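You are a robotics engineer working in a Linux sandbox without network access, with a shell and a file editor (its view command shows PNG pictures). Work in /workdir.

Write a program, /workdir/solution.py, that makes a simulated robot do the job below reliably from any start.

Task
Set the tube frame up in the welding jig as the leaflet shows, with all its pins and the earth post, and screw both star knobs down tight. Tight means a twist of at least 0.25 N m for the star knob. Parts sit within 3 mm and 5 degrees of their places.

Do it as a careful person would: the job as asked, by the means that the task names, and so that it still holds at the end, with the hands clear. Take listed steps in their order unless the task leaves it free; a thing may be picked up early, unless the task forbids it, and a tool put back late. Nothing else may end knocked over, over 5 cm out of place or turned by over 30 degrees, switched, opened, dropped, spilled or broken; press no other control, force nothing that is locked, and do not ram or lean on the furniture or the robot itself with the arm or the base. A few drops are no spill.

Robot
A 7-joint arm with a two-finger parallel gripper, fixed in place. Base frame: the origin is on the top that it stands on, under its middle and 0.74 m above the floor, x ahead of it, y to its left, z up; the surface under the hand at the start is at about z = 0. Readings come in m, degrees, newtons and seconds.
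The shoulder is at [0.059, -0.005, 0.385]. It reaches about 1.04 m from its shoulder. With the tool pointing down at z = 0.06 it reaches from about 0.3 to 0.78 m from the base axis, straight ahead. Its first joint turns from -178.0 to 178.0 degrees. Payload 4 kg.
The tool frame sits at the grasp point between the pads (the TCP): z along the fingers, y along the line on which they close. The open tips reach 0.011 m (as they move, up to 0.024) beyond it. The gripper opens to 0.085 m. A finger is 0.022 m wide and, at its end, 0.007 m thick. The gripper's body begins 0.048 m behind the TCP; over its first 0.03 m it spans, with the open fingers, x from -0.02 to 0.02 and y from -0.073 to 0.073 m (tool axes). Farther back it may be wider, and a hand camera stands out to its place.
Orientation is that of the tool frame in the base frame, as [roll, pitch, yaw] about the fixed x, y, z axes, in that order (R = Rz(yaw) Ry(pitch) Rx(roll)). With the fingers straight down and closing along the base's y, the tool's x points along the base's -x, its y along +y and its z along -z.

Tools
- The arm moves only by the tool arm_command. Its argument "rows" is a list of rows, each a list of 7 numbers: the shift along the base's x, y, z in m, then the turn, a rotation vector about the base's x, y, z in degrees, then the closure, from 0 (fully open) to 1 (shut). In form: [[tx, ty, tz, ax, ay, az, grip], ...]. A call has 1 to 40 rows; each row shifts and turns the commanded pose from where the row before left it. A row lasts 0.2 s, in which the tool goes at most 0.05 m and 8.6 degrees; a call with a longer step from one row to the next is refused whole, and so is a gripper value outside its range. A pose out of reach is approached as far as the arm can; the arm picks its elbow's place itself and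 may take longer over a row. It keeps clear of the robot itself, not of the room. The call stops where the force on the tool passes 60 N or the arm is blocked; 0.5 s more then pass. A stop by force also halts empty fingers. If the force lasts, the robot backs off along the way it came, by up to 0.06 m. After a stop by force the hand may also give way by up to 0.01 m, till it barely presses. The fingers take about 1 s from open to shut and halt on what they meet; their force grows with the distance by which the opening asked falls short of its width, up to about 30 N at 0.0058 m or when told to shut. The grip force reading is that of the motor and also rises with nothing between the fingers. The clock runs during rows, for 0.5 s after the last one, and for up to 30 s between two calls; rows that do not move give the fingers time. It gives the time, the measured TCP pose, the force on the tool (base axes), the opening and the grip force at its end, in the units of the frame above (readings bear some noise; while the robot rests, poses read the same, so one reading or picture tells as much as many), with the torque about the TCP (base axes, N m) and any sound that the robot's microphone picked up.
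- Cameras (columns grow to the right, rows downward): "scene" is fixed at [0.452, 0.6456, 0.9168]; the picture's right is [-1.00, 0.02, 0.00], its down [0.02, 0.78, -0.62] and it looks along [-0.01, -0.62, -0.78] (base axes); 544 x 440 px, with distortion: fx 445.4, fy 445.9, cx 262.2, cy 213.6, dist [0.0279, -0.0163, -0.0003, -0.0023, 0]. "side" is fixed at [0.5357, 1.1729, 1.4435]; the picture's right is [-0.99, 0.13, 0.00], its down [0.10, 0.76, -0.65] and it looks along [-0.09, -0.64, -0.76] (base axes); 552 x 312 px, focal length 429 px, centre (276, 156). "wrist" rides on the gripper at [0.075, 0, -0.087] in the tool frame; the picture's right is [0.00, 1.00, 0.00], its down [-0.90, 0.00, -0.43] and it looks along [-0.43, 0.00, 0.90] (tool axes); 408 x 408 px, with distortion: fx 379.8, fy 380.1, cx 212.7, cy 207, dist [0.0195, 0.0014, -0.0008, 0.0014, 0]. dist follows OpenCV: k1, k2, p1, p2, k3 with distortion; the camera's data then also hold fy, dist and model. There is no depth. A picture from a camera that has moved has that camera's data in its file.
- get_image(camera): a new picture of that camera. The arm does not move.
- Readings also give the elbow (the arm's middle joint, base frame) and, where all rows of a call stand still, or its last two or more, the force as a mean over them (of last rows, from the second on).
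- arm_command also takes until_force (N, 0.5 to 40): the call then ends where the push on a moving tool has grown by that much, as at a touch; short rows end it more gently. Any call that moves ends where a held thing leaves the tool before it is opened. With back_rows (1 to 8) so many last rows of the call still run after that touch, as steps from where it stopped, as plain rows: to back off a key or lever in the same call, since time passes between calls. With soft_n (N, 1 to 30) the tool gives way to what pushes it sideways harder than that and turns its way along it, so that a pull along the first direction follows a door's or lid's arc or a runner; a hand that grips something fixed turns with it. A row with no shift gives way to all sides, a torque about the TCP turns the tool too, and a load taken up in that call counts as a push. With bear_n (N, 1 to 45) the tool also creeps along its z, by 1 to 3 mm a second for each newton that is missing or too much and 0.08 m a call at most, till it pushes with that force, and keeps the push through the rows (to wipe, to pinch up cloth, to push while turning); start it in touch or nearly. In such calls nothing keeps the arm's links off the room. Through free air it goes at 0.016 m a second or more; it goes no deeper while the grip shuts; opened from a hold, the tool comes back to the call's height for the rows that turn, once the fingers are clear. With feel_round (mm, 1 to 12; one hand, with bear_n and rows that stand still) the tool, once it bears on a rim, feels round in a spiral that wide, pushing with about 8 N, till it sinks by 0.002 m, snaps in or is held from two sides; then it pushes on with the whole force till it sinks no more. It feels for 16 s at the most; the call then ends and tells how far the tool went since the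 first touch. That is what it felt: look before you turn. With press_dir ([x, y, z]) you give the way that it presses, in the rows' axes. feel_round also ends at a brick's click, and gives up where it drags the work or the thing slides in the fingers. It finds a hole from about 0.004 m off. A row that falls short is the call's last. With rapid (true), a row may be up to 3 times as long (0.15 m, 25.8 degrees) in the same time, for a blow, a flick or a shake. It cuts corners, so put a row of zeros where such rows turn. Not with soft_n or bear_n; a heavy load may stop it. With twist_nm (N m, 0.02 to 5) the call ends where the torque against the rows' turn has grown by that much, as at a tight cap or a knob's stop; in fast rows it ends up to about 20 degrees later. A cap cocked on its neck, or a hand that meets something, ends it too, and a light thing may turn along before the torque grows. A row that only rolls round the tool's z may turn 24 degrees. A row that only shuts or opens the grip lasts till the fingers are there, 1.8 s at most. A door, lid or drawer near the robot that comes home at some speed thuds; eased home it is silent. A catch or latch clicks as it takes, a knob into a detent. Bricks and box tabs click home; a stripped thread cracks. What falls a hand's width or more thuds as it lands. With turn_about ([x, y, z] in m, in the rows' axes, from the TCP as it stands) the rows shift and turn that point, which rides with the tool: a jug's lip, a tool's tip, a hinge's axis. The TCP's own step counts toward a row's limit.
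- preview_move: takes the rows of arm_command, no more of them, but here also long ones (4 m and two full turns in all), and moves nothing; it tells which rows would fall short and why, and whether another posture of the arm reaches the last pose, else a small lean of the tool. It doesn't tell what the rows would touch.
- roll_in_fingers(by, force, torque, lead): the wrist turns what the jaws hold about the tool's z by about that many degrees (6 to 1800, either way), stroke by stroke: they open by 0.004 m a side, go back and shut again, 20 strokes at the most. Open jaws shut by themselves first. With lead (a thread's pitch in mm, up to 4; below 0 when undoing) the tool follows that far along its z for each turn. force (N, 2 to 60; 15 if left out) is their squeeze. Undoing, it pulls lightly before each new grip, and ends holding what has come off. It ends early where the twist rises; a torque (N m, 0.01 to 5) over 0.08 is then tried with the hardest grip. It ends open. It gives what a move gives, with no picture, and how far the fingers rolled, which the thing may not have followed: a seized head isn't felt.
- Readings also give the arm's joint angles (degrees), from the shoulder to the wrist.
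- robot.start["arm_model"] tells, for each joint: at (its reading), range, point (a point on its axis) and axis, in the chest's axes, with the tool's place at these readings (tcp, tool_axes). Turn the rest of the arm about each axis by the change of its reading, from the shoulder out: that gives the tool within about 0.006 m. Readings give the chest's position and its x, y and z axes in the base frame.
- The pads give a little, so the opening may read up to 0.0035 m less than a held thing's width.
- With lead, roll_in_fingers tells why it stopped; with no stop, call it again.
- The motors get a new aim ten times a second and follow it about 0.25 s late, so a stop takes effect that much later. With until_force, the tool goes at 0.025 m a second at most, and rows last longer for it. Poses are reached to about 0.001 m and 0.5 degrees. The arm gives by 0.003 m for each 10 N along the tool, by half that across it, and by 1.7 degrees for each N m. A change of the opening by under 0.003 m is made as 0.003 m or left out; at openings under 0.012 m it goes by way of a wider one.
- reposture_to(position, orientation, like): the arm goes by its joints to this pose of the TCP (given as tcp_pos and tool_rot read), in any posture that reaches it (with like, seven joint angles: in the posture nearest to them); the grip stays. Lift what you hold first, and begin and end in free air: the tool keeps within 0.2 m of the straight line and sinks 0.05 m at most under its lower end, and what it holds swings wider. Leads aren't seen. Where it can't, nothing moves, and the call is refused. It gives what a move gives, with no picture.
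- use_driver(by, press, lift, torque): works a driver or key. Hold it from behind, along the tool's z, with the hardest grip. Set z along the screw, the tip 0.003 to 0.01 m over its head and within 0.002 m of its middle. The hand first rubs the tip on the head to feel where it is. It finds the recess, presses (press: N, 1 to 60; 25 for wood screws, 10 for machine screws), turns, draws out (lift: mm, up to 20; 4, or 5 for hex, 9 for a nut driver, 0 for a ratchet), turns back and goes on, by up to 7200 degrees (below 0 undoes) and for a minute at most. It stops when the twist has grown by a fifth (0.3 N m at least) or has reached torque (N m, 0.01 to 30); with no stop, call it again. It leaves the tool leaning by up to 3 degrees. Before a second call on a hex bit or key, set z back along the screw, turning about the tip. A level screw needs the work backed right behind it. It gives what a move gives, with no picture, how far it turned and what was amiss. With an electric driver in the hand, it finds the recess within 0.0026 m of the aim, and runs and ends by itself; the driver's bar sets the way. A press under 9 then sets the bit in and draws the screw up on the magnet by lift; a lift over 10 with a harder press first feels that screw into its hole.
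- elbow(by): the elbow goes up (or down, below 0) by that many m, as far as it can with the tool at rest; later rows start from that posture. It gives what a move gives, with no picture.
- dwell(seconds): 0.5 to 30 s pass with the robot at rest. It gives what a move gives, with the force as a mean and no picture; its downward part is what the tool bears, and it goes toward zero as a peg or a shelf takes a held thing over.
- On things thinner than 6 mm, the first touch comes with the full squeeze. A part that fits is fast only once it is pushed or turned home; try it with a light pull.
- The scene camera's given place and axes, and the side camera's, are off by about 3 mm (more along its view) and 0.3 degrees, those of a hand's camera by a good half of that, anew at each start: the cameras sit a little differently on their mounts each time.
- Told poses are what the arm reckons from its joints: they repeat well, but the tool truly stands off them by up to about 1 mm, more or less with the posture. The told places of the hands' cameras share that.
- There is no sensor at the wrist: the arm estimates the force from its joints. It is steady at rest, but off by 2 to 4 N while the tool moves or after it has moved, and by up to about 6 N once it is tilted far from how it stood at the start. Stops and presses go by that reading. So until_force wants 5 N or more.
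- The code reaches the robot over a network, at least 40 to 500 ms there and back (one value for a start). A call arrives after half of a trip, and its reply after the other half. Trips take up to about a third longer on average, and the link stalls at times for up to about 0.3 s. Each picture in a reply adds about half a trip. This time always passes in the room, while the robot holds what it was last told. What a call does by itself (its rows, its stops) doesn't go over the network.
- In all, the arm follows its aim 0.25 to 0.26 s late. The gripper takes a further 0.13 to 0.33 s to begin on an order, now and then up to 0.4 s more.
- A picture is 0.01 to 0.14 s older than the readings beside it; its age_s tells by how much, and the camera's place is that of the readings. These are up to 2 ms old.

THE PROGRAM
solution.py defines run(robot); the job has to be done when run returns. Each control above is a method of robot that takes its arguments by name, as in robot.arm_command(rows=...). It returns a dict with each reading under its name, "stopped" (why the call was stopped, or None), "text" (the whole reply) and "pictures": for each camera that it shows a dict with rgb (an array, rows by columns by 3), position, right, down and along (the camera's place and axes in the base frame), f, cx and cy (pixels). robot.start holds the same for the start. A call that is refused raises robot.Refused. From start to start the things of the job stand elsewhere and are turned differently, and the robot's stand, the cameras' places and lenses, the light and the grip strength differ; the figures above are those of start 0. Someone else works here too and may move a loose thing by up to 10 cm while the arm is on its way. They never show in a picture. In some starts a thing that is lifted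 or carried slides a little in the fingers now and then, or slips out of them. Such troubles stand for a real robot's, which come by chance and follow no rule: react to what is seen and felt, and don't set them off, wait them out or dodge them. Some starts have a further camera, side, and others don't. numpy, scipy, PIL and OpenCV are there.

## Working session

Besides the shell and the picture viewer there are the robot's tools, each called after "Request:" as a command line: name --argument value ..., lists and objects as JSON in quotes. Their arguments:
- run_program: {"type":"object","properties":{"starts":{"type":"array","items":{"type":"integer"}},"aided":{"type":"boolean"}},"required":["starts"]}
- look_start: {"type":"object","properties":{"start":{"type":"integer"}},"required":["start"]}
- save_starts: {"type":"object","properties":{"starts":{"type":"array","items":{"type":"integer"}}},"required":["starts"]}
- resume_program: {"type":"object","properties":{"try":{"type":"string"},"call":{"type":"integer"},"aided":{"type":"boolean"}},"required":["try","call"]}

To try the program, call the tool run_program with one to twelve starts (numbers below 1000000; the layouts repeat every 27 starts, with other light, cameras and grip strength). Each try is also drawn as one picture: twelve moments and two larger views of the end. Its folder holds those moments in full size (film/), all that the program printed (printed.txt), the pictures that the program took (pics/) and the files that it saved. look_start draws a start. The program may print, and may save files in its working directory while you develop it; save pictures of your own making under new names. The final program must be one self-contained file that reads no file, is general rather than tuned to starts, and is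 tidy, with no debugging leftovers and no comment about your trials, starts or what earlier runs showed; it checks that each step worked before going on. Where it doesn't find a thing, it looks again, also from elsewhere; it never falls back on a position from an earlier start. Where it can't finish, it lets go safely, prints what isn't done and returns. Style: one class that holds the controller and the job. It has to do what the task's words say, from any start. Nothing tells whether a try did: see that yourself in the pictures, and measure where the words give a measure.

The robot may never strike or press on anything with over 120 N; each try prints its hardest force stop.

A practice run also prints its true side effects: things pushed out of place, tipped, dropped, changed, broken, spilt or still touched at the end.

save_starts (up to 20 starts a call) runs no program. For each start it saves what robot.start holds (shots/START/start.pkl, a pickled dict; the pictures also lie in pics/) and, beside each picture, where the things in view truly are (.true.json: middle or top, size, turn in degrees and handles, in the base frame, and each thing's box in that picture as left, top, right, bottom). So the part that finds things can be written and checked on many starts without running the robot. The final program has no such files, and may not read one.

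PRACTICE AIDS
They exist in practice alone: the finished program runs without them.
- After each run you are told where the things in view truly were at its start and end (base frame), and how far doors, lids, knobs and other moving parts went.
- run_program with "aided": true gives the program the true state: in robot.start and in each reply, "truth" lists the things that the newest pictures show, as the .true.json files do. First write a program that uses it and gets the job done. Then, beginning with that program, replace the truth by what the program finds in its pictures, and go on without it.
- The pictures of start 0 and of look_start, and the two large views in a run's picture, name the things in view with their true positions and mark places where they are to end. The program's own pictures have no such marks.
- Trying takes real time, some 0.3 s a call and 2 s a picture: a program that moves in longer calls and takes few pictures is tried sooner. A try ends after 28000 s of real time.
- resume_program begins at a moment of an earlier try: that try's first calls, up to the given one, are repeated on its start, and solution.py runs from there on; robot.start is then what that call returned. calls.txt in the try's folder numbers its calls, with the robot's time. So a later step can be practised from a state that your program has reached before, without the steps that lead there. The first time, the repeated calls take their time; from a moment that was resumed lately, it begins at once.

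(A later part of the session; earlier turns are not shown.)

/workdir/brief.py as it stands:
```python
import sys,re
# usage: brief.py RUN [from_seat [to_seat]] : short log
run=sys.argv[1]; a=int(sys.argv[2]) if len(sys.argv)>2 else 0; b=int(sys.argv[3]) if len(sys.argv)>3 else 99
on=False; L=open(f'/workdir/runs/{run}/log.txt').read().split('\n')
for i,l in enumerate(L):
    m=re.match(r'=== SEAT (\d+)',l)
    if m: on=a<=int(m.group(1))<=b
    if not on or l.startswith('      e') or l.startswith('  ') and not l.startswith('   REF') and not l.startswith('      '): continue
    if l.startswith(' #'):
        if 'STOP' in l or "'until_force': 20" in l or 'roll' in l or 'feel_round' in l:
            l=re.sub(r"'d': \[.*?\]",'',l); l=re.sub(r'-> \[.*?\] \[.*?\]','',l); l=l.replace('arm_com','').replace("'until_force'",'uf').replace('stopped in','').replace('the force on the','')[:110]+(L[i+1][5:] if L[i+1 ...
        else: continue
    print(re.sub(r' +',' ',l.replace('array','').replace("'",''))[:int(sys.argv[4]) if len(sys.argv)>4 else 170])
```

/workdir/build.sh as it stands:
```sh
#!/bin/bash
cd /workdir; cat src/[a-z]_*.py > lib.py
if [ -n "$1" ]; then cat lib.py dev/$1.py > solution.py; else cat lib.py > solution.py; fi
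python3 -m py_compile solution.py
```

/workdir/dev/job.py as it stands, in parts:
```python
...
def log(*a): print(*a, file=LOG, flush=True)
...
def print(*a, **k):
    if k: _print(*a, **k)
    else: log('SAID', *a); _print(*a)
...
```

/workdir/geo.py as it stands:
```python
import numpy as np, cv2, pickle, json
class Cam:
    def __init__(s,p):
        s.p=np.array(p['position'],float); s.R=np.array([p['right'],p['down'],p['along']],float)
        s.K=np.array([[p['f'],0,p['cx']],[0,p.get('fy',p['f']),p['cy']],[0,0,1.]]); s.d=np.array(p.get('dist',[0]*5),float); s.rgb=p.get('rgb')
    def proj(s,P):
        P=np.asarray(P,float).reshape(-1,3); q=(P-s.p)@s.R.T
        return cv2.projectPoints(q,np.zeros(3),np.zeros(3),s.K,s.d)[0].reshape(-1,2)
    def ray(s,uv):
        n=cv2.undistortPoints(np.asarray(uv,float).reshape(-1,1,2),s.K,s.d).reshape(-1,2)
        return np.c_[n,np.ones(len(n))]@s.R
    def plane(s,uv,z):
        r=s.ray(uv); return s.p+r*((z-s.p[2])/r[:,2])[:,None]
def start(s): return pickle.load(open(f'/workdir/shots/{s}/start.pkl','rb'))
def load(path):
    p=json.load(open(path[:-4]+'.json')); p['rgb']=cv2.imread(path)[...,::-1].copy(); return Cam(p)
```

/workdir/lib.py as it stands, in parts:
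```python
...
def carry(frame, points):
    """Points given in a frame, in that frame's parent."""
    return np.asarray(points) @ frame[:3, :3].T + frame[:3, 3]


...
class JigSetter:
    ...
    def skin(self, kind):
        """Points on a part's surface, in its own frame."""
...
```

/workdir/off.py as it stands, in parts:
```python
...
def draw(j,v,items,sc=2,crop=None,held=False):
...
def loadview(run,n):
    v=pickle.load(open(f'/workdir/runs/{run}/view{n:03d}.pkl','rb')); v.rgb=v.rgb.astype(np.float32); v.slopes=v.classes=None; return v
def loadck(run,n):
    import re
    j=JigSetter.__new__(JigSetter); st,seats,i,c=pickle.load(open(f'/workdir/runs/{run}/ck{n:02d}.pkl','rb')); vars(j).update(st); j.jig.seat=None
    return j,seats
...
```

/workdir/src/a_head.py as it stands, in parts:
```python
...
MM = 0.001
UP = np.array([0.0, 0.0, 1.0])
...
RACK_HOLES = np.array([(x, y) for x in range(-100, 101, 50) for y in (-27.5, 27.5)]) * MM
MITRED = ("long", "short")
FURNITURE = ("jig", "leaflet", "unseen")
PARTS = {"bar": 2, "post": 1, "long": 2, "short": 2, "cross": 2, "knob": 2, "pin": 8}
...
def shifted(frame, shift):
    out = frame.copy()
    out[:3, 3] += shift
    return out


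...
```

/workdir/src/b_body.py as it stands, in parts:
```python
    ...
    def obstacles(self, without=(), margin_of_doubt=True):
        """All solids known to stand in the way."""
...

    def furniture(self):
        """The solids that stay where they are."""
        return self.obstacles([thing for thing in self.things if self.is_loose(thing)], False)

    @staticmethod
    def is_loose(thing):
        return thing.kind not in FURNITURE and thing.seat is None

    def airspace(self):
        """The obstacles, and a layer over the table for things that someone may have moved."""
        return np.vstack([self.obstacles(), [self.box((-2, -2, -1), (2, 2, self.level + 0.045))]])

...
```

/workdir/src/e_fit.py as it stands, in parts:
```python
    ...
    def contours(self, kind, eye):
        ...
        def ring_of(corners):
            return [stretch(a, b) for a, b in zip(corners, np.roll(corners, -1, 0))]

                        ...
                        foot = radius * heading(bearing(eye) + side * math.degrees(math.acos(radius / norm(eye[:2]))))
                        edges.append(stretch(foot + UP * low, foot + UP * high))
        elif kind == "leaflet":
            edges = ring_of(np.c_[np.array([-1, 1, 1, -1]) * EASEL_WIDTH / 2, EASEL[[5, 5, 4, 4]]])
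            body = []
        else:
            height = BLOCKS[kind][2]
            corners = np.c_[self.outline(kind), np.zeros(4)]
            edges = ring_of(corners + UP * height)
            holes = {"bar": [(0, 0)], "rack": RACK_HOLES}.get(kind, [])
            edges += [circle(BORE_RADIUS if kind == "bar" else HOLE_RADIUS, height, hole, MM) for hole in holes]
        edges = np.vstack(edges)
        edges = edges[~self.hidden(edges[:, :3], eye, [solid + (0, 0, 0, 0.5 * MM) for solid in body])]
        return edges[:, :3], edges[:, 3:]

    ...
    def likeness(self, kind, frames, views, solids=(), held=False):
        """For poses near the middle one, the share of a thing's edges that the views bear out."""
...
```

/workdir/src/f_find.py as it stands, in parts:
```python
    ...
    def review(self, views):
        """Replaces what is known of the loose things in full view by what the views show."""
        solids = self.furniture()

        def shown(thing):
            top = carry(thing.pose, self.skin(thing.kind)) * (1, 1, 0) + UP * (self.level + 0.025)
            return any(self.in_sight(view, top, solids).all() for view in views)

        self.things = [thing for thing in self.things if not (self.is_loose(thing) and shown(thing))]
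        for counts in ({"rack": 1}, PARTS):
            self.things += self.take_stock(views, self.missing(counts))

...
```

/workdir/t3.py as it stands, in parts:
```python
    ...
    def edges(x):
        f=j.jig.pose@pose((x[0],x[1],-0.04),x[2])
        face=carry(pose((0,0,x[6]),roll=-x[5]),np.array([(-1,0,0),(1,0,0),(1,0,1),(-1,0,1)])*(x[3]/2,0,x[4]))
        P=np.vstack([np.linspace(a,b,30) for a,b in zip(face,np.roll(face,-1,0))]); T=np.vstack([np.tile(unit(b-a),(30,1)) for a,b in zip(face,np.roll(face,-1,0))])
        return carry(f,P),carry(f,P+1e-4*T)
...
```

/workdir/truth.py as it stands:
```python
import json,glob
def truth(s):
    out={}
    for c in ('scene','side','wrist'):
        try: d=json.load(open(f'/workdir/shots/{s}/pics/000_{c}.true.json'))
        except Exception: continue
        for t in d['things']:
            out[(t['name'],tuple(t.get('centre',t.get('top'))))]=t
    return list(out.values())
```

Request:
run_program --starts '[24,3,9]'

```text
start 24: the program ran to its end; ended at 435 s after 196 calls; force stops 0; side effects: none; picture: runs/017_start24/film.png
truly, at the start (base frame, m): short mitred tube middle [0.2, -0.229, 0.013], turned -10.0 degrees; long mitred tube middle [0.314, -0.099, 0.013], turned 1.0 degrees; cross tube middle [0.373, -0.284, 0.013], turned 0.0 degrees; clamp bar middle [0.416, 0.301, 0.006], turned -76.0 degrees; short mitred tube middle [0.2, -0.302, 0.013], turned 8.0 degrees; long mitred tube middle [0.287, -0.167, 0.013], turned -1.0 degrees; cross tube middle [0.549, -0.254, 0.013], turned -122.0 degrees; clamp bar middle [0.387, 0.437, 0.006], turned -168.0 degrees; stop pin middle [0.175, 0.689, 0.02], turned -89.0 degrees; stop pin middle [0.604, 0.513, 0.02], turned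 154.0 degrees; stop pin middle [0.592, 0.388, 0.02], turned 168.0 degrees; stop pin middle [0.314, 0.615, 0.02], turned 42.0 degrees; stop pin middle [0.486, 0.528, 0.02], turned -42.0 degrees; stop pin middle [0.517, 0.341, 0.02], turned -60.0 degrees; stop pin middle [0.167, 0.45, 0.02], turned 175.0 degrees; stop pin middle [0.247, 0.344, 0.02], turned -135.0 degrees
truly, at the end (base frame, m): short mitred tube middle [0.2, -0.229, 0.013], turned -10.0 degrees; long mitred tube middle [0.314, -0.099, 0.013], turned 1.0 degrees; cross tube middle [0.373, -0.284, 0.013], turned 0.0 degrees; clamp bar middle [0.416, 0.301, 0.006], turned -76.0 degrees; short mitred tube middle [0.2, -0.302, 0.013], turned 8.0 degrees; long mitred tube middle [0.287, -0.167, 0.013], turned -1.0 degrees; cross tube middle [0.549, -0.254, 0.013], turned -122.0 degrees; clamp bar middle [0.387, 0.437, 0.006], turned -168.0 degrees; stop pin middle [0.27, 0.05, 0.042], turned -29.0 degrees; stop pin middle [0.604, 0.513, 0.02], turned 154.0 degrees; stop pin middle [0.592, 0.388, 0.02], turned 168.0 degrees; stop pin middle [0.37, 0.25, 0.042], turned 13.0 degrees; stop pin middle [0.37, 0.05, 0.042], turned -72.0 degrees; stop pin middle [0.517, 0.341, 0.02], turned -60.0 degrees; stop pin middle [0.17, 0.05, 0.042], turned 130.0 degrees; stop pin middle [0.17, 0.25, 0.042], turned -135.0 degrees
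pin: it is not between the fingers
pin: it is no longer where it was
pin: found no way to grip it
pin: found no way to grip it
pin: it is no longer where it was
pin: found no way to grip it
pin: found no way to grip it
pin: found no way to grip it
pin: found no way to grip it
pin: found no way to grip it
FAILED at seat 5 <run_path>.Setback: the pin did not get to its place
real 569 calls 196

start 3: the program ran to its end; ended at 842 s after 325 calls; force stops 0; side effects: none; picture: runs/017_start3/film.png
truly, at the start (base frame, m): short mitred tube middle [0.109, -0.35, 0.013], turned -35.0 degrees; long mitred tube middle [0.214, -0.27, 0.013], turned -42.0 degrees; cross tube middle [0.167, -0.519, 0.013], turned -154.0 degrees; clamp bar middle [0.553, 0.057, 0.006], turned -49.0 degrees; short mitred tube middle [0.034, -0.464, 0.013], turned -163.0 degrees; long mitred tube middle [0.212, -0.358, 0.013], turned -42.0 degrees; cross tube middle [0.224, -0.599, 0.013], turned 73.0 degrees; clamp bar middle [0.639, 0.079, 0.006], turned -41.0 degrees; stop pin middle [0.655, -0.029, 0.02], turned -61.0 degrees; stop pin middle [0.37, 0.231, 0.02], turned 147.0 degrees; stop pin middle [0.512, 0.172, 0.02], turned -174.0 degrees; stop pin middle [0.845, 0.011, 0.02], turned -123.0 degrees; stop pin middle [0.804, 0.047, 0.02], turned -72.0 degrees; stop pin middle [0.575, 0.362, 0.02], turned 8.0 degrees; stop pin middle [0.754, 0.194, 0.02], turned -180.0 degrees; stop pin middle [0.367, 0.164, 0.02], turned -18.0 degrees
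truly, at the end (base frame, m): short mitred tube middle [0.278, -0.173, 0.053], turned -45.0 degrees; long mitred tube middle [0.422, -0.138, 0.053], turned 45.0 degrees; cross tube middle [0.314, -0.138, 0.053], turned -45.0 degrees; clamp bar middle [0.332, -0.12, 0.071], turned -45.0 degrees; short mitred tube middle [0.456, 0.004, 0.053], turned 135.0 degrees; long mitred tube middle [0.314, -0.032, 0.053], turned -135.0 degrees; cross tube middle [0.422, -0.033, 0.053], turned 135.0 degrees; clamp bar middle [0.639, 0.079, 0.006], turned -41.0 degrees; stop pin middle [0.368, 0.057, 0.042], turned -34.0 degrees; stop pin middle [0.509, -0.085, 0.042], turned 105.0 degrees; stop pin middle [0.368, -0.226, 0.042], turned 141.0 degrees; stop pin middle [0.474, 0.021, 0.042], turned -139.0 degrees; stop pin middle [0.297, -0.156, 0.042], turned -88.0 degrees; stop pin middle [0.439, -0.014, 0.042], turned -21.0 degrees; stop pin middle [0.262, -0.191, 0.042], turned 91.0 degrees; stop pin middle [0.226, -0.085, 0.042], turned -80.0 degrees
bar: found no way to grip it
bar: found no way to grip it
bar: found no way to grip it
bar: found no way to grip it
bar: found no way to grip it
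bar: found no way to grip it
bar: found no way to grip it
bar: found no way to grip it
FAILED at seat 15 <run_path>.Setback: the bar did not get to its place
real 1469 calls 325

start 9: the program ran to its end; ended at 714 s after 327 calls; force stops 0; side effects: jig bar0 is still touched; picture: runs/017_start9/film.png
truly, at the start (base frame, m): short mitred tube middle [0.559, -0.285, 0.013], turned -29.0 degrees; long mitred tube middle [0.307, -0.099, 0.013], turned -2.0 degrees; cross tube middle [0.36, -0.297, 0.013], turned -100.0 degrees; clamp bar middle [0.354, 0.372, 0.006], turned 1.0 degrees; short mitred tube middle [0.168, -0.257, 0.013], turned -160.0 degrees; long mitred tube middle [0.36, -0.154, 0.013], turned -1.0 degrees; cross tube middle [0.161, -0.39, 0.013], turned -171.0 degrees; clamp bar middle [0.532, 0.506, 0.006], turned 83.0 degrees; stop pin middle [0.234, 0.424, 0.02], turned 47.0 degrees; stop pin middle [0.4, 0.605, 0.02], turned 26.0 degrees; stop pin middle [0.334, 0.442, 0.02], turned 6.0 degrees; stop pin middle [0.137, 0.586, 0.02], turned -128.0 degrees; stop pin middle [0.368, 0.668, 0.02], turned -18.0 degrees; stop pin middle [0.224, 0.361, 0.02], turned 109.0 degrees; stop pin middle [0.462, 0.422, 0.02], turned 16.0 degrees; stop pin middle [0.06, 0.331, 0.02], turned 3.0 degrees
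truly, at the end (base frame, m): short mitred tube middle [0.272, 0.275, 0.053], turned -180.0 degrees; long mitred tube middle [0.346, 0.149, 0.053], turned 90.0 degrees; cross tube middle [0.269, 0.074, 0.053], turned 0.0 degrees; clamp bar middle [0.27, 0.1, 0.094], turned 0.0 degrees; short mitred tube middle [0.269, 0.025, 0.053], turned 0.0 degrees; long mitred tube middle [0.194, 0.15, 0.053], turned -90.0 degrees; cross tube middle [0.27, 0.225, 0.053], turned -180.0 degrees; clamp bar middle [0.532, 0.506, 0.006], turned 83.0 degrees; stop pin middle [0.17, 0.25, 0.042], turned 61.0 degrees; stop pin middle [0.37, 0.05, 0.042], turned -38.0 degrees; stop pin middle [0.27, 0.05, 0.042], turned -158.0 degrees; stop pin middle [0.17, 0.05, 0.042], turned 83.0 degrees; stop pin middle [0.37, 0.25, 0.042], turned 15.0 degrees; stop pin middle [0.27, 0.0, 0.042], turned -41.0 degrees; copper earth post middle [0.144, 0.658, 0.031], turned 173.0 degrees; star knob middle [0.036, 0.455, 0.013], turned -155.0 degrees
pin: it is not between the fingers
pin: the arm was stopped: the held thing left the tool; the commanded pose is now the measured one
bar: it stopped 11 mm short of its place
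FAILED at seat 14 <run_path>.Setback: still holding
real 913 calls 327
```

```bash
cd /workdir && python3 brief.py 017_start3 8 15 150 | grep -v -E "^JIG|^RELOC" | head -52; echo; python3 brief.py 017_start9 8 15 150 | grep -v -E "^JIG|^RELOC"; grep -B3 "the arm was stopped" runs/017_start9/log.txt | cut -c1-170 | head -5
```

```text
=== SEAT 8 long [ 0. 75. 0.] call 154
PLAN 0.1s (long, upright, ([ 214.22, -269.29, -0.5 ]), seat, cost 0.0, tilt, 0, 0, open 43, hand, ([ 0. , -0. , 31.34]), 1)
HOLD [ 0. -0.01 0. -0. -0.01 -0. ] like 0.18
 #167 t342 {uf: 20, } F [-1.7 1.3 6. ] gap 24.8 e [-0.46 0.53 4.09] [-0.08 0.08 -0.06]
INSPECT True long [-0.7 0.69 -0.11] score 0.77
=== SEAT 9 long [ 0. -75. 0.] call 172
PLAN 0.1s (long, upright, ([ 212.01, -357.72, -0.5 ]), seat, cost 0.3, tilt, 0, 0, open 43, hand, ([ 0. , -0. , 31.34]), 1)
HOLD [ 0. 0.08 0.03 0. -0.04 0.01] like 0.25
 #186 t379 {uf: 20, } F [ 2.4 -1.5 2.3] gap 24.8 e [0.22 0. 3.14] [ 0.1 -0.1 -0.08]
INSPECT True long [-0.86 0.13 -0.18] score 0.78
=== SEAT 10 short [125. 0. 0.] call 191
PLAN 0.1s (short, upright, ([ 109.65, -350.84, -0.5 ]), seat, cost 0.5, tilt, 0, 0, open 43, hand, ([-42. , 0. , 31.34]), 1)
HOLD [-0.27 -0.21 0.05 -0.01 0.01 -0.02] like 0.49
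 #204 t412 {uf: 20, } F [ 0.2 -0.5 -0.2] gap 25.1 e [-0.07 -0.11 1.21] [-0.15 -0. 0.15]
INSPECT True short [0.73 1.12 0.5 ] score 0.77
=== SEAT 11 short [-125. 0. 0.] call 207
PLAN 0.1s (short, upright, ([ 34.82, -464.45, -0.5 ]), seat, cost 0.6, tilt, 0, 0, open 43, hand, ([-28. , -0. , 31.34]), 1)
HOLD [-0.68 0.14 0.04 0.01 0.19 0.01] like 0.52
 #220 t447 {uf: 20, } F [-0.9 1.6 1.4] gap 24.8 e [ 0.27 -0.07 1.64] [-0.13 -0. -0.02]
INSPECT True short [-0.31 0.63 -0.37] score 0.76
=== SEAT 12 cross [75. 0. 0.] call 223
PLAN 0.1s (cross, upright, ([ 166.78, -518.4 , -0.5 ]), seat, cost 0.4, tilt, 0, 0, open 43, hand, ([-28. , -0. , 31.34]), 1)
HOLD [ 0.25 0.01 0.13 0. -0.16 -0.01] like 0.44
 #236 t477 {uf: 20, } F [-0.5 0. 1.1] gap 25.1 e [ 0.4 -0.15 0.92] [ 0.19 0.05 -0.02]
INSPECT True cross [-0.27 0.17 -0.08] score 0.78
=== SEAT 13 cross [-75. 0. 0.] call 239
PLAN 0.1s (cross, upright, ([ 223.69, -598.63, -0.5 ]), seat, cost 0.3, tilt, 0, 0, open 43, hand, ([-28. , -0. , 31.34]), 1)
PLAN 0.1s (cross, upright, ([ 224.35, -598.97, -0.5 ]), seat, cost 0.3, tilt, 0, 0, open 43, hand, ([-28. , -0. , 31.34]), 1)
HOLD [-2.14 -0.01 -0.37 -0. 0.93 -0. ] like 0.49
 #256 t509 {uf: 20, } F [-0.6 0.9 5.1] gap 24.8 e [ 0.25 -0.27 3.18] [0.61 0.62 0.09]
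INSPECT True cross [2.26 0.39 0.08] score 0.76
=== SEAT 14 bar [50. 0. 25.] call 259
PLAN 0.4s (bar, upright, ([552.58, 57.23, -0.5 ]), seat, cost 0.9, tilt, 0, 0, open 46, hand, ([ 0. , -0. , 29.12]), 1)
PLAN 0.3s (bar, upright, ([553.07, 56.74, -0.5 ]), seat, cost 0.9, tilt, 0, 0, open 46, hand, ([ 0. , -0. , 29.12]), 1)
HOLD [-0.2 -0. 0.12 -0. -0.18 0.02] like 0.55
 #274 t535 {uf: 20, } F [ 0.6 -1.8 -1.2] gap 28.1 e [0.31 0.05 0.93] [-0.02 -0.01 -0.05]
INSPECT True bar [-0.36 0.08 0. ] score 0.67
=== SEAT 15 bar [-50. 0. 25.] call 277
PLAN 68.4s None
SAID bar: found no way to grip it
REVIEW 1.9s missing {}
PLAN 72.6s None
SAID bar: found no way to grip it
REVIEW 2.0s missing {}
PLAN 63.8s None
SAID bar: found no way to grip it
REVIEW 0.7s missing {}
PLAN 69.1s None
SAID bar: found no way to grip it
REVIEW 0.7s missing {}
PLAN 57.7s None
SAID bar: found no way to grip it

=== SEAT 8 long [ 0. 75. 0.] call 207
PLAN 0.1s (long, upright, ([307.66, -99.4 , -0.3 ]), seat, cost 0.2, tilt, 0, 0, open 43, hand, ([ 0. , -0. , 31.34]), 1)
HOLD [ 0. 0.11 0.23 0. -0.44 0.02] like 0.57
 #222 t513 {uf: 20, } F [-2.2 0. -0.8] gap 24.7 e [-0.4 -0.41 0.9 ] [-0.34 0.11 -0.05]
INSPECT True long [ 1.28 0.67 -0.05] score 0.76
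=== SEAT 9 long [ 0. -75. 0.] call 227
PLAN 0.4s (long, upright, ([ 359.6, -154.8, -0.3]), seat, cost 1.5, tilt, -10, -10, open 43, hand, ([-16.21, -0. , 36.25]), 1)
HOLD [ 0.01 -0.04 0.02 -0. 0. -0. ] like 0.40
 #241 t553 {uf: 20, } F [ 0.7 -1. 2.1] gap 24.7 e [ 0.81 -0. 1.11] [-0.1 0.19 -0.16]
INSPECT True long [ 0.17 0.26 -0.2 ] score 0.76
=== SEAT 10 short [125. 0. 0.] call 247
PLAN 0.1s (short, upright, ([ 168.08, -257.86, -0.3 ]), seat, cost 1.0, tilt, -5, -5, open 43, hand, ([-40.15, 0. , 35.84]), 1)
HOLD [-1.02 0.01 -0.19 -0. 0.59 0.01] like 0.50
 #261 t589 {uf: 20, } F [ 2.2 -0.6 5.2] gap 24.7 e [ 0.41 -0.12 2.23] [ 0. 0.72 -0.12]
INSPECT True short [-0.75 -0.02 -0.29] score 0.76
=== SEAT 11 short [-125. 0. 0.] call 264
PLAN 0.1s (short, upright, ([ 558.47, -286.92, -0.3 ]), seat, cost 0.8, tilt, 0, 0, open 43, hand, ([-42. , 0. , 31.34]), 1)
HOLD [-0.7 -0.05 -0.08 -0. 0.21 -0.01] like 0.50
 #278 t622 {uf: 20, } F [-0.4 -1. 3.9] gap 24.7 e [ 0.34 -0.27 1.57] [0.1 0.11 0.21]
INSPECT True short [ 1.38 -0.06 0.33] score 0.76
=== SEAT 12 cross [75. 0. 0.] call 281
PLAN 0.1s (cross, upright, ([ 359.21, -297.05, -0.3 ]), seat, cost 0.5, tilt, 0, 0, open 43, hand, ([-42. , -0. , 31.34]), 1)
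HOLD [ 0.2 -0.05 0.07 -0. -0.09 -0. ] like 0.43
 #295 t656 {uf: 20, } F [-0.1 -3. 2.8] gap 24.7 e [0.8 0.12 1.23] [-0.19 0.09 0.12]
INSPECT True cross [-0.43 -0.97 0.74] score 0.78
=== SEAT 13 cross [-75. 0. 0.] call 298
PLAN 0.1s (cross, upright, ([ 160.74, -390.2 , -0.3 ]), seat, cost 0.5, tilt, 0, 0, open 43, hand, ([-28. , -0. , 31.34]), 1)
HOLD [ 0.51 -0.03 0.17 0. -0.28 -0. ] like 0.44
 #312 t690 {uf: 20, } F [-1.3 0.8 3.5] gap 24.7 e [0.54 0.35 1.41] [ 0. -0.02 0.08]
INSPECT True cross [-0.27 -0.09 -0. ] score 0.79
=== SEAT 14 bar [50. 0. 25.] call 315
PLAN 0.8s (bar, upright, ([354.01, 371.7 , -0.3 ]), seat, cost 1.4, tilt, 0, 0, open 46, hand, ([-42. , -0. , 29.12]), 1)
HOLD [ 3.03 0.2 -0.14 -0. -1.91 0.02] like 0.56
 #327 t714 {uf: 20, } F [-0.2 1.4 -3.6] gap 28.1 STOP row 8: tool changed by as much as was asked; the c e [ 1.22 -0.49 12.06] [0.1 0.12 0.05]
SAID bar: it stopped 11 mm short of its place
Traceback (most recent call last):
<run_path>.Setback: it stopped 11 mm short of its place

During handling of the above exception, another exception occurred:

Traceback (most recent call last):
<run_path>.Setback: still holding

SAID FAILED at seat 14 <run_path>.Setback: still holding
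SAID real 913 calls 327

 #164 t361 arm_com {'d': [-0.0, -0.0, 85.0, 0.0, 0.0, 0.0, 1.0]} -> [482.7 613.4 113.1] [-179.8   10.  -174.8] F [ 0.3 -0.2 -0.2] gap 23.5   
      e [ 0.52 -0.32  0.45] [-0.2  -0.02 -0.08]
 #165 t367 repostu {} -> [ 63.  607.9 178.8] [179.9   9.9 102.9] F [-0.4 -0.2  0.1] gap 0.0 q [ 87  61 -11  50  12  80   7] STOP the held thing left the tool; the command
SAID pin: the arm was stopped: the held thing left the tool; the commanded pose is now the measured one
```

```bash
cd /workdir && python3 brief.py 017_start24 3 5 150 | grep -v -E "^JIG" | head -42; grep SURVEY runs/017_start24/log.txt | tr -d "'" | cut -c1-900
```

```text
=== SEAT 3 pin [-100. 100. -18.] call 82
PLAN 7.3s (pin, upright, ([309.9 , 614.5 , 0.49]), seat, cost 1.0, tilt, 0, 0, open 42, hand, ([ 0. , -0. , 44.41]), 1)
RELOC 0.4s True pin upright [313.15 614.74 0.49] yaw -0.0 score 1.45
 #90 t220 {} F [ 0.6 -0.8 -0.8] gap 0.0 STOP row 5: the held thing left the tool; the commanded pose is no e [ -0.05 -0.14 -26.6 ] [-0.1 0.03 0.17]
SAID pin: it is not between the fingers
REVIEW 7.3s missing {cross: 1, pin: 1}
PLAN 7.1s (pin, upright, ([311.85, 616.38, 0.49]), seat, cost 1.0, tilt, 0, 0, open 42, hand, ([ 0. , -0. , 44.41]), 1)
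RELOC 0.3s True pin upright [311.65 616.44 0.49] yaw -0.0 score 1.45
HOLD [ 0.1 0.13 0.07 -0.01 -0.35 0. ] like 0.59
 #110 t268 {uf: 20, } F [ 0.7 -0.4 3.1] gap 23.6 e [0.17 0.09 1.14] [ 0.16 0.24 -0.29]
INSPECT True pin [ 0.02 0.05 -0. ] score 0.61
=== SEAT 4 pin [100. 0. -18.] call 113
PLAN 7.0s (pin, upright, ([ 569.53, -197.33, 0.49]), seat, cost 1.7, tilt, -10, -10, open 42, hand, ([ 5.74, -0. , 45.64]), 1)
RELOC 0.4s False pin upright [ 569.53 -197.33 0.49] yaw -89.9 score 1.04
SAID pin: it is no longer where it was
REVIEW 3.0s missing {pin: 3}
PLAN 0.4s (pin, upright, ([174.02, 689.02, 0.49]), seat, cost 1.7, tilt, -10, -10, open 42, hand, ([ 5.74, -0. , 45.64]), 1)
RELOC 0.2s True pin upright [174.27 689.06 0.49] yaw 0.0 score 1.48
HOLD [ 0.16 0.18 0.11 -0.01 -0.4 0. ] like 0.54
 #140 t330 {uf: 20, } F [0.2 0.3 0.1] gap 23.9 e [-0.06 -0.22 0.82] [-0.06 -0.09 -0.2 ]
INSPECT True pin [ 0.11 0.04 -0. ] score 0.61
=== SEAT 5 pin [150. 0. -18.] call 143
PLAN 0.0s None
SAID pin: found no way to grip it
REVIEW 2.5s missing {pin: 3}
PLAN 0.0s None
SAID pin: found no way to grip it
REVIEW 4.2s missing {pin: 2}
PLAN 8.3s (pin, upright, ([ 482.24, -113.57, 0.49]), seat, cost 5.0, tilt, 24, 24, open 42, hand, ([-13.96, -0. , 44.98]), 1)
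RELOC 0.4s False pin upright [ 482.24 -113.57 0.49] yaw -89.9 score 0.97
SAID pin: it is no longer where it was
REVIEW 3.0s missing {pin: 3}
PLAN 0.0s None
SAID pin: found no way to grip it
REVIEW 2.8s missing {pin: 3}
PLAN 0.0s None
SAID pin: found no way to grip it
REVIEW 3.1s missing {pin: 3}
PLAN 0.0s None
SAID pin: found no way to grip it
REVIEW 3.2s missing {pin: 3}
PLAN 0.0s None
SURVEY [(leaflet, u, [494.0, 74.0]), (rack, u, [308.0, 535.0]), (bar, u, [386.0, 437.0]), (short, u, [199.0, -228.0]), (long, u, [315.0, -99.0]), (short, u, [200.0, -300.0]), (knob, u, [92.0, 603.0]), (bar, u, [415.0, 301.0]), (long, u, [287.0, -166.0]), (cross, u, [372.0, -283.0]), (pin, u, [484.0, 528.0]), (pin, u, [173.0, 689.0]), (pin, u, [310.0, 614.0]), (knob, u, [124.0, 307.0]), (pin, u, [165.0, 449.0]), (pin, u, [246.0, 343.0]), (post, i, [334.0, 681.0]), (pin, u, [570.0, -197.0]), (pin, u, [485.0, -110.0])]
```

```bash
cd /workdir && cat > t12.py <<'EOF'
from off import *
def hv(run,n):
    j,_=loadck(run,0); v=loadview(run,n); j.held=v.held; j.gap=v.gap; j.things=v.things
    return cv2.resize(draw(j,v,[(v.held.kind,v.tool@v.held.in_hand)],2,None,True),(460,460),interpolation=cv2.INTER_AREA)
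a=[hv('017_start3',165),hv('017_start3',254),hv('017_start9',325)]
j,_=loadck('017_start3',15); v=loadview('017_start3',263 if 0 else sorted(int(p[-7:-4]) for p in glob.glob('runs/017_start3/view*.pkl'))[-1])
def top(j,size=460,c=(0.35,0.1),span=1.3):
    im=np.full((size,size,3),255,np.uint8)
    px=lambda p:np.round(np.c_[size/2-(p[:,1]-c[1])*size/span,size/2-(p[:,0]-c[0])*size/span]).astype(np.int32)
    for t in j.things:
        if t.kind=='unseen': continue
        cv2.polylines(im,[cv2.convexHull(px(carry(t.pose,j.skin(t.kind))))],True,(0,0,0) if t.seat is None else (0,150,0),1)
    return im
b=[top(j,460,(0.6,0.08),0.6)]
j,_=loadck('017_start9',14); b.append(top(j,460,(0.35,0.35),0.6))
j,_=loadck('017_start24',0); b.append(top(j,460))
cv2.imwrite('v/a.png',np.vstack([np.hstack(a),np.hstack(b)]))
EOF
python3 t12.py; sed -n '/^def top/,/return im/p' t12.py >> off.py
```

```text
(no output)
```

View /workdir/v/a.png

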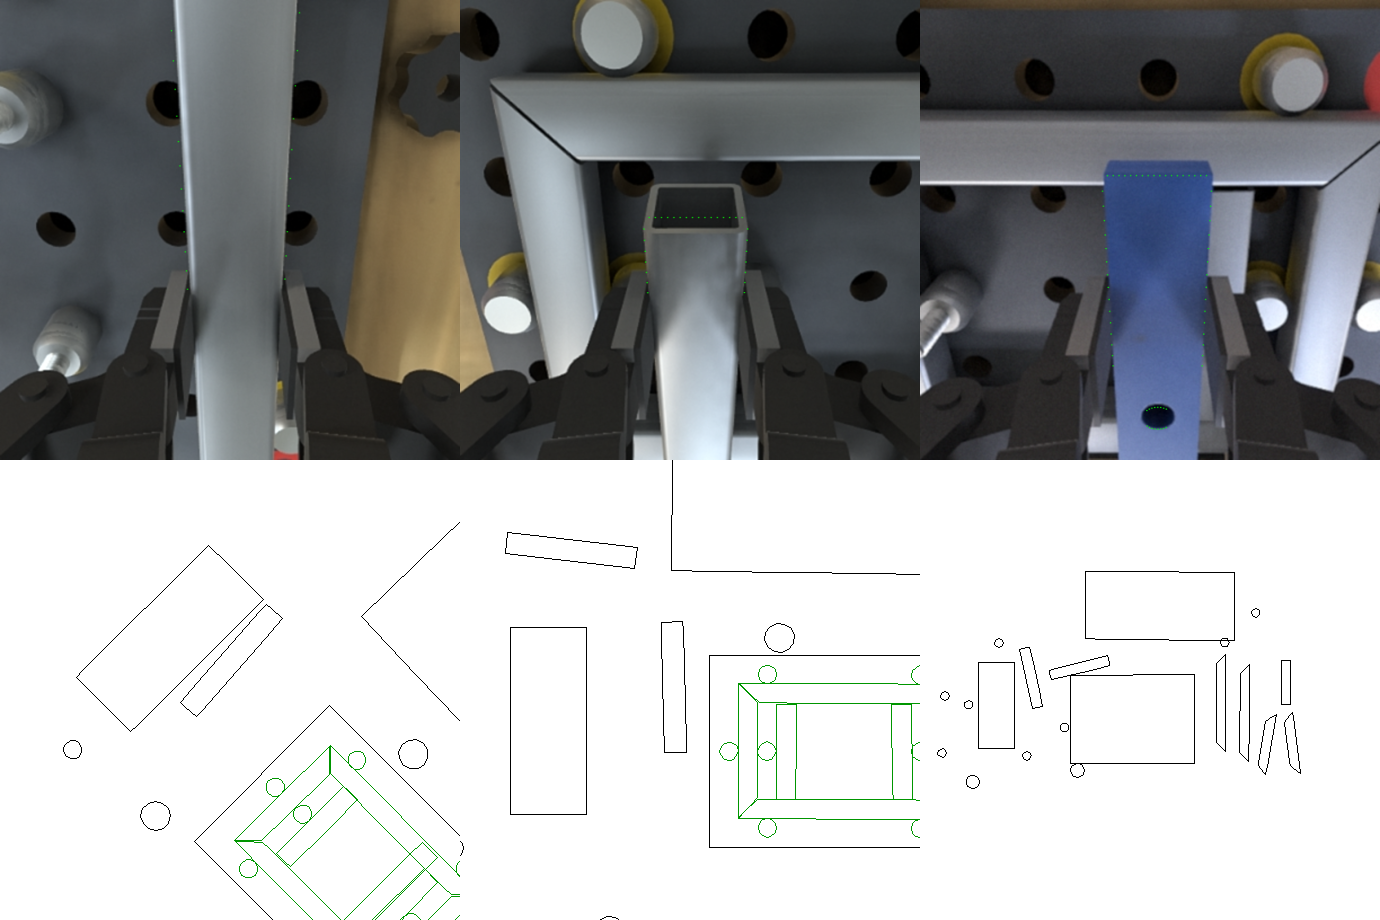

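```bash
cd /workdir && python3 - <<'EOF'
p='src/b_body.py'; s=open(p).read()
i=s.index("    def furniture"); j=s.index("    def airspace")
s=s[:i]+'''    def furniture(self):
        """The solids that stay where they are."""
        return self.obstacles([thing for thing in self.things if thing.kind not in FURNITURE and not thing.seat], False)

'''+s[j:]
open(p,'w').write(s)
p='src/a_head.py'; s=open(p).read()
s=s.replace('FURNITURE = ("jig", "leaflet", "unseen")','FURNITURE = ("jig", "leaflet")')
s=s.replace('MITRED = ("long", "short")','MITRED = ("long", "short")\nTUBES, TUBE_CORNER = ("long", "short", "cross"), 1.7 * MM')
open(p,'w').write(s)
p='src/e_fit.py'; s=open(p).read()
s=s.replace('''            edges = ring_of(corners + UP * height)
''','''            edges = ring_of(corners + UP * height)
            for side in edges[::2] if kind in TUBES else []:
                side[:, 2] -= TUBE_CORNER
                body = []
''')
open(p,'w').write(s)
p='src/f_find.py'; s=open(p).read()
s=s.replace("if not (self.is_loose(thing) and shown(thing))]","if thing.seat or thing.kind not in (*PARTS, \"rack\") or not shown(thing)]")
open(p,'w').write(s)
EOF
./build.sh; cat > t15.py <<'EOF'
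from off import *
import re,sys
def holds(run):
    """in-hand views with the slide that the contact showed"""
    L=open(f'runs/{run}/log.txt').read().split('\n'); out=[]
    for i,l in enumerate(L):
        if l.startswith('HOLD'):
            n=int(re.match(r' #(\d+)',L[i-1]).group(1)); h=np.array(re.search(r'\[(.*?)\]',l).group(1).split(),float)
            k=next((k for k in range(i,min(i+8,len(L))) if "'until_force': 20" in L[k]),None)
            if k is None: continue
            e=np.array(re.search(r'\[(.*?)\]',L[k+1]).group(1).split(),float); out.append((n,h,e))
    return out
if __name__=='__main__':
  for run in ('017_start3','017_start9'):
    j,_=loadck(run,0)
    for n,h,e in holds(run):
        v=loadview(run,n); j.held=v.held; j.gap=v.gap; k=v.held.kind
        zs=np.arange(-3,10.1,1); F=np.array([shifted(v.tool@v.held.in_hand,-UP*z*MM) for z in zs])
        lk=np.array([j.likeness(k,f,[v],held=True)[0] for f in F])
        print(n,k,'true slide %.1f'%(e[2]-1+h[2]),'best',zs[lk.argmax()],(lk*100).round().astype(int))
EOF
python3 t15.py
```

```text
34 pin true slide 0.4 best 0.0 [21 25 34 51 45 29 23 23 24 21 22 20 18 16]
50 pin true slide 0.3 best 0.0 [19 27 37 51 46 32 27 21 19 20 18 16 14 13]
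65 pin true slide 1.0 best 0.0 [22 29 43 58 55 36 29 24 21 21 20 19 16 15]
81 pin true slide 0.3 best 0.0 [25 28 45 56 49 34 28 24 23 21 21 18 16 16]
99 pin true slide 0.4 best 0.0 [31 41 56 66 62 46 35 33 31 29 24 22 20 19]
116 pin true slide 0.0 best 1.0 [21 28 38 55 57 44 32 23 22 21 20 17 14 13]
132 pin true slide -0.0 best 0.0 [30 35 45 62 60 45 39 34 30 29 27 24 22 20]
149 pin true slide -0.1 best 0.0 [41 44 40 46 46 41 38 35 30 26 24 23 24 25]
165 long true slide 3.1 best 4.0 [ 9 15 29 46 55 59 60 60 58 54 48 39 39 31]
184 long true slide 2.2 best 2.0 [11 19 31 47 54 57 57 55 53 48 43 39 38 37]
202 short true slide 0.3 best 0.0 [25 34 45 48 44 31 23 21 20 20 22 23 25 26]
218 short true slide 0.7 best -1.0 [42 49 54 49 39 29 24 20 19 21 20 21 23 23]
234 cross true slide 0.1 best 1.0 [14 28 38 46 50 46 30 27 23 21 22 23 26 28]
254 cross true slide 1.8 best 0.0 [20 23 25 25 24 23 19 17 20 20 21 21 22 22]
272 bar true slide 0.1 best -1.0 [38 48 58 54 48 43 37 31 25 18 14  9  9  8]
41 pin true slide 0.9 best 1.0 [11 13 18 35 48 29 21 18 17 16 18 20 21 18]
57 pin true slide 0.4 best 0.0 [20 29 45 45 34 28 23 21 20 20 18 16 15 14]
72 pin true slide 0.0 best 0.0 [23 30 49 54 47 33 27 22 21 19 18 16 15 13]
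87 pin true slide -0.1 best 0.0 [18 23 37 52 50 35 29 24 21 19 20 19 17 15]
103 pin true slide 0.3 best 0.0 [17 24 35 46 35 24 22 19 19 15 13 15 17 16]
119 pin true slide 0.2 best 0.0 [26 34 48 48 35 28 24 23 20 17 15 17 18 16]
151 pin true slide -0.4 best 0.0 [24 33 48 58 56 41 30 24 23 22 20 16 15 13]
202 pin true slide -0.6 best 1.0 [18 22 27 45 47 33 25 22 18 16 16 17 15 14]
220 long true slide 0.1 best 1.0 [38 48 55 57 57 52 44 41 40 39 38 29 30 25]
239 long true slide 0.1 best 1.0 [30 39 44 49 49 46 40 36 35 35 36 36 32 32]
259 short true slide 1.0 best -3.0 [49 46 27 19 19 19 19 23 24 22 24 23 20 23]
276 short true slide 0.5 best -2.0 [33 48 45 29 20 17 15 17 15 17 16 15 16 17]
293 cross true slide 0.3 best 0.0 [13 22 20 46 45 18 18 15 13 18 17 16 20 18]
310 cross true slide 0.6 best 1.0 [20 25 37 37 51 51 42 31 30 26 21 24 24 23]
325 bar true slide 10.9 best 1.0 [20 24 29 42 47 43 33 23 22 21 17 11 14 18]
```

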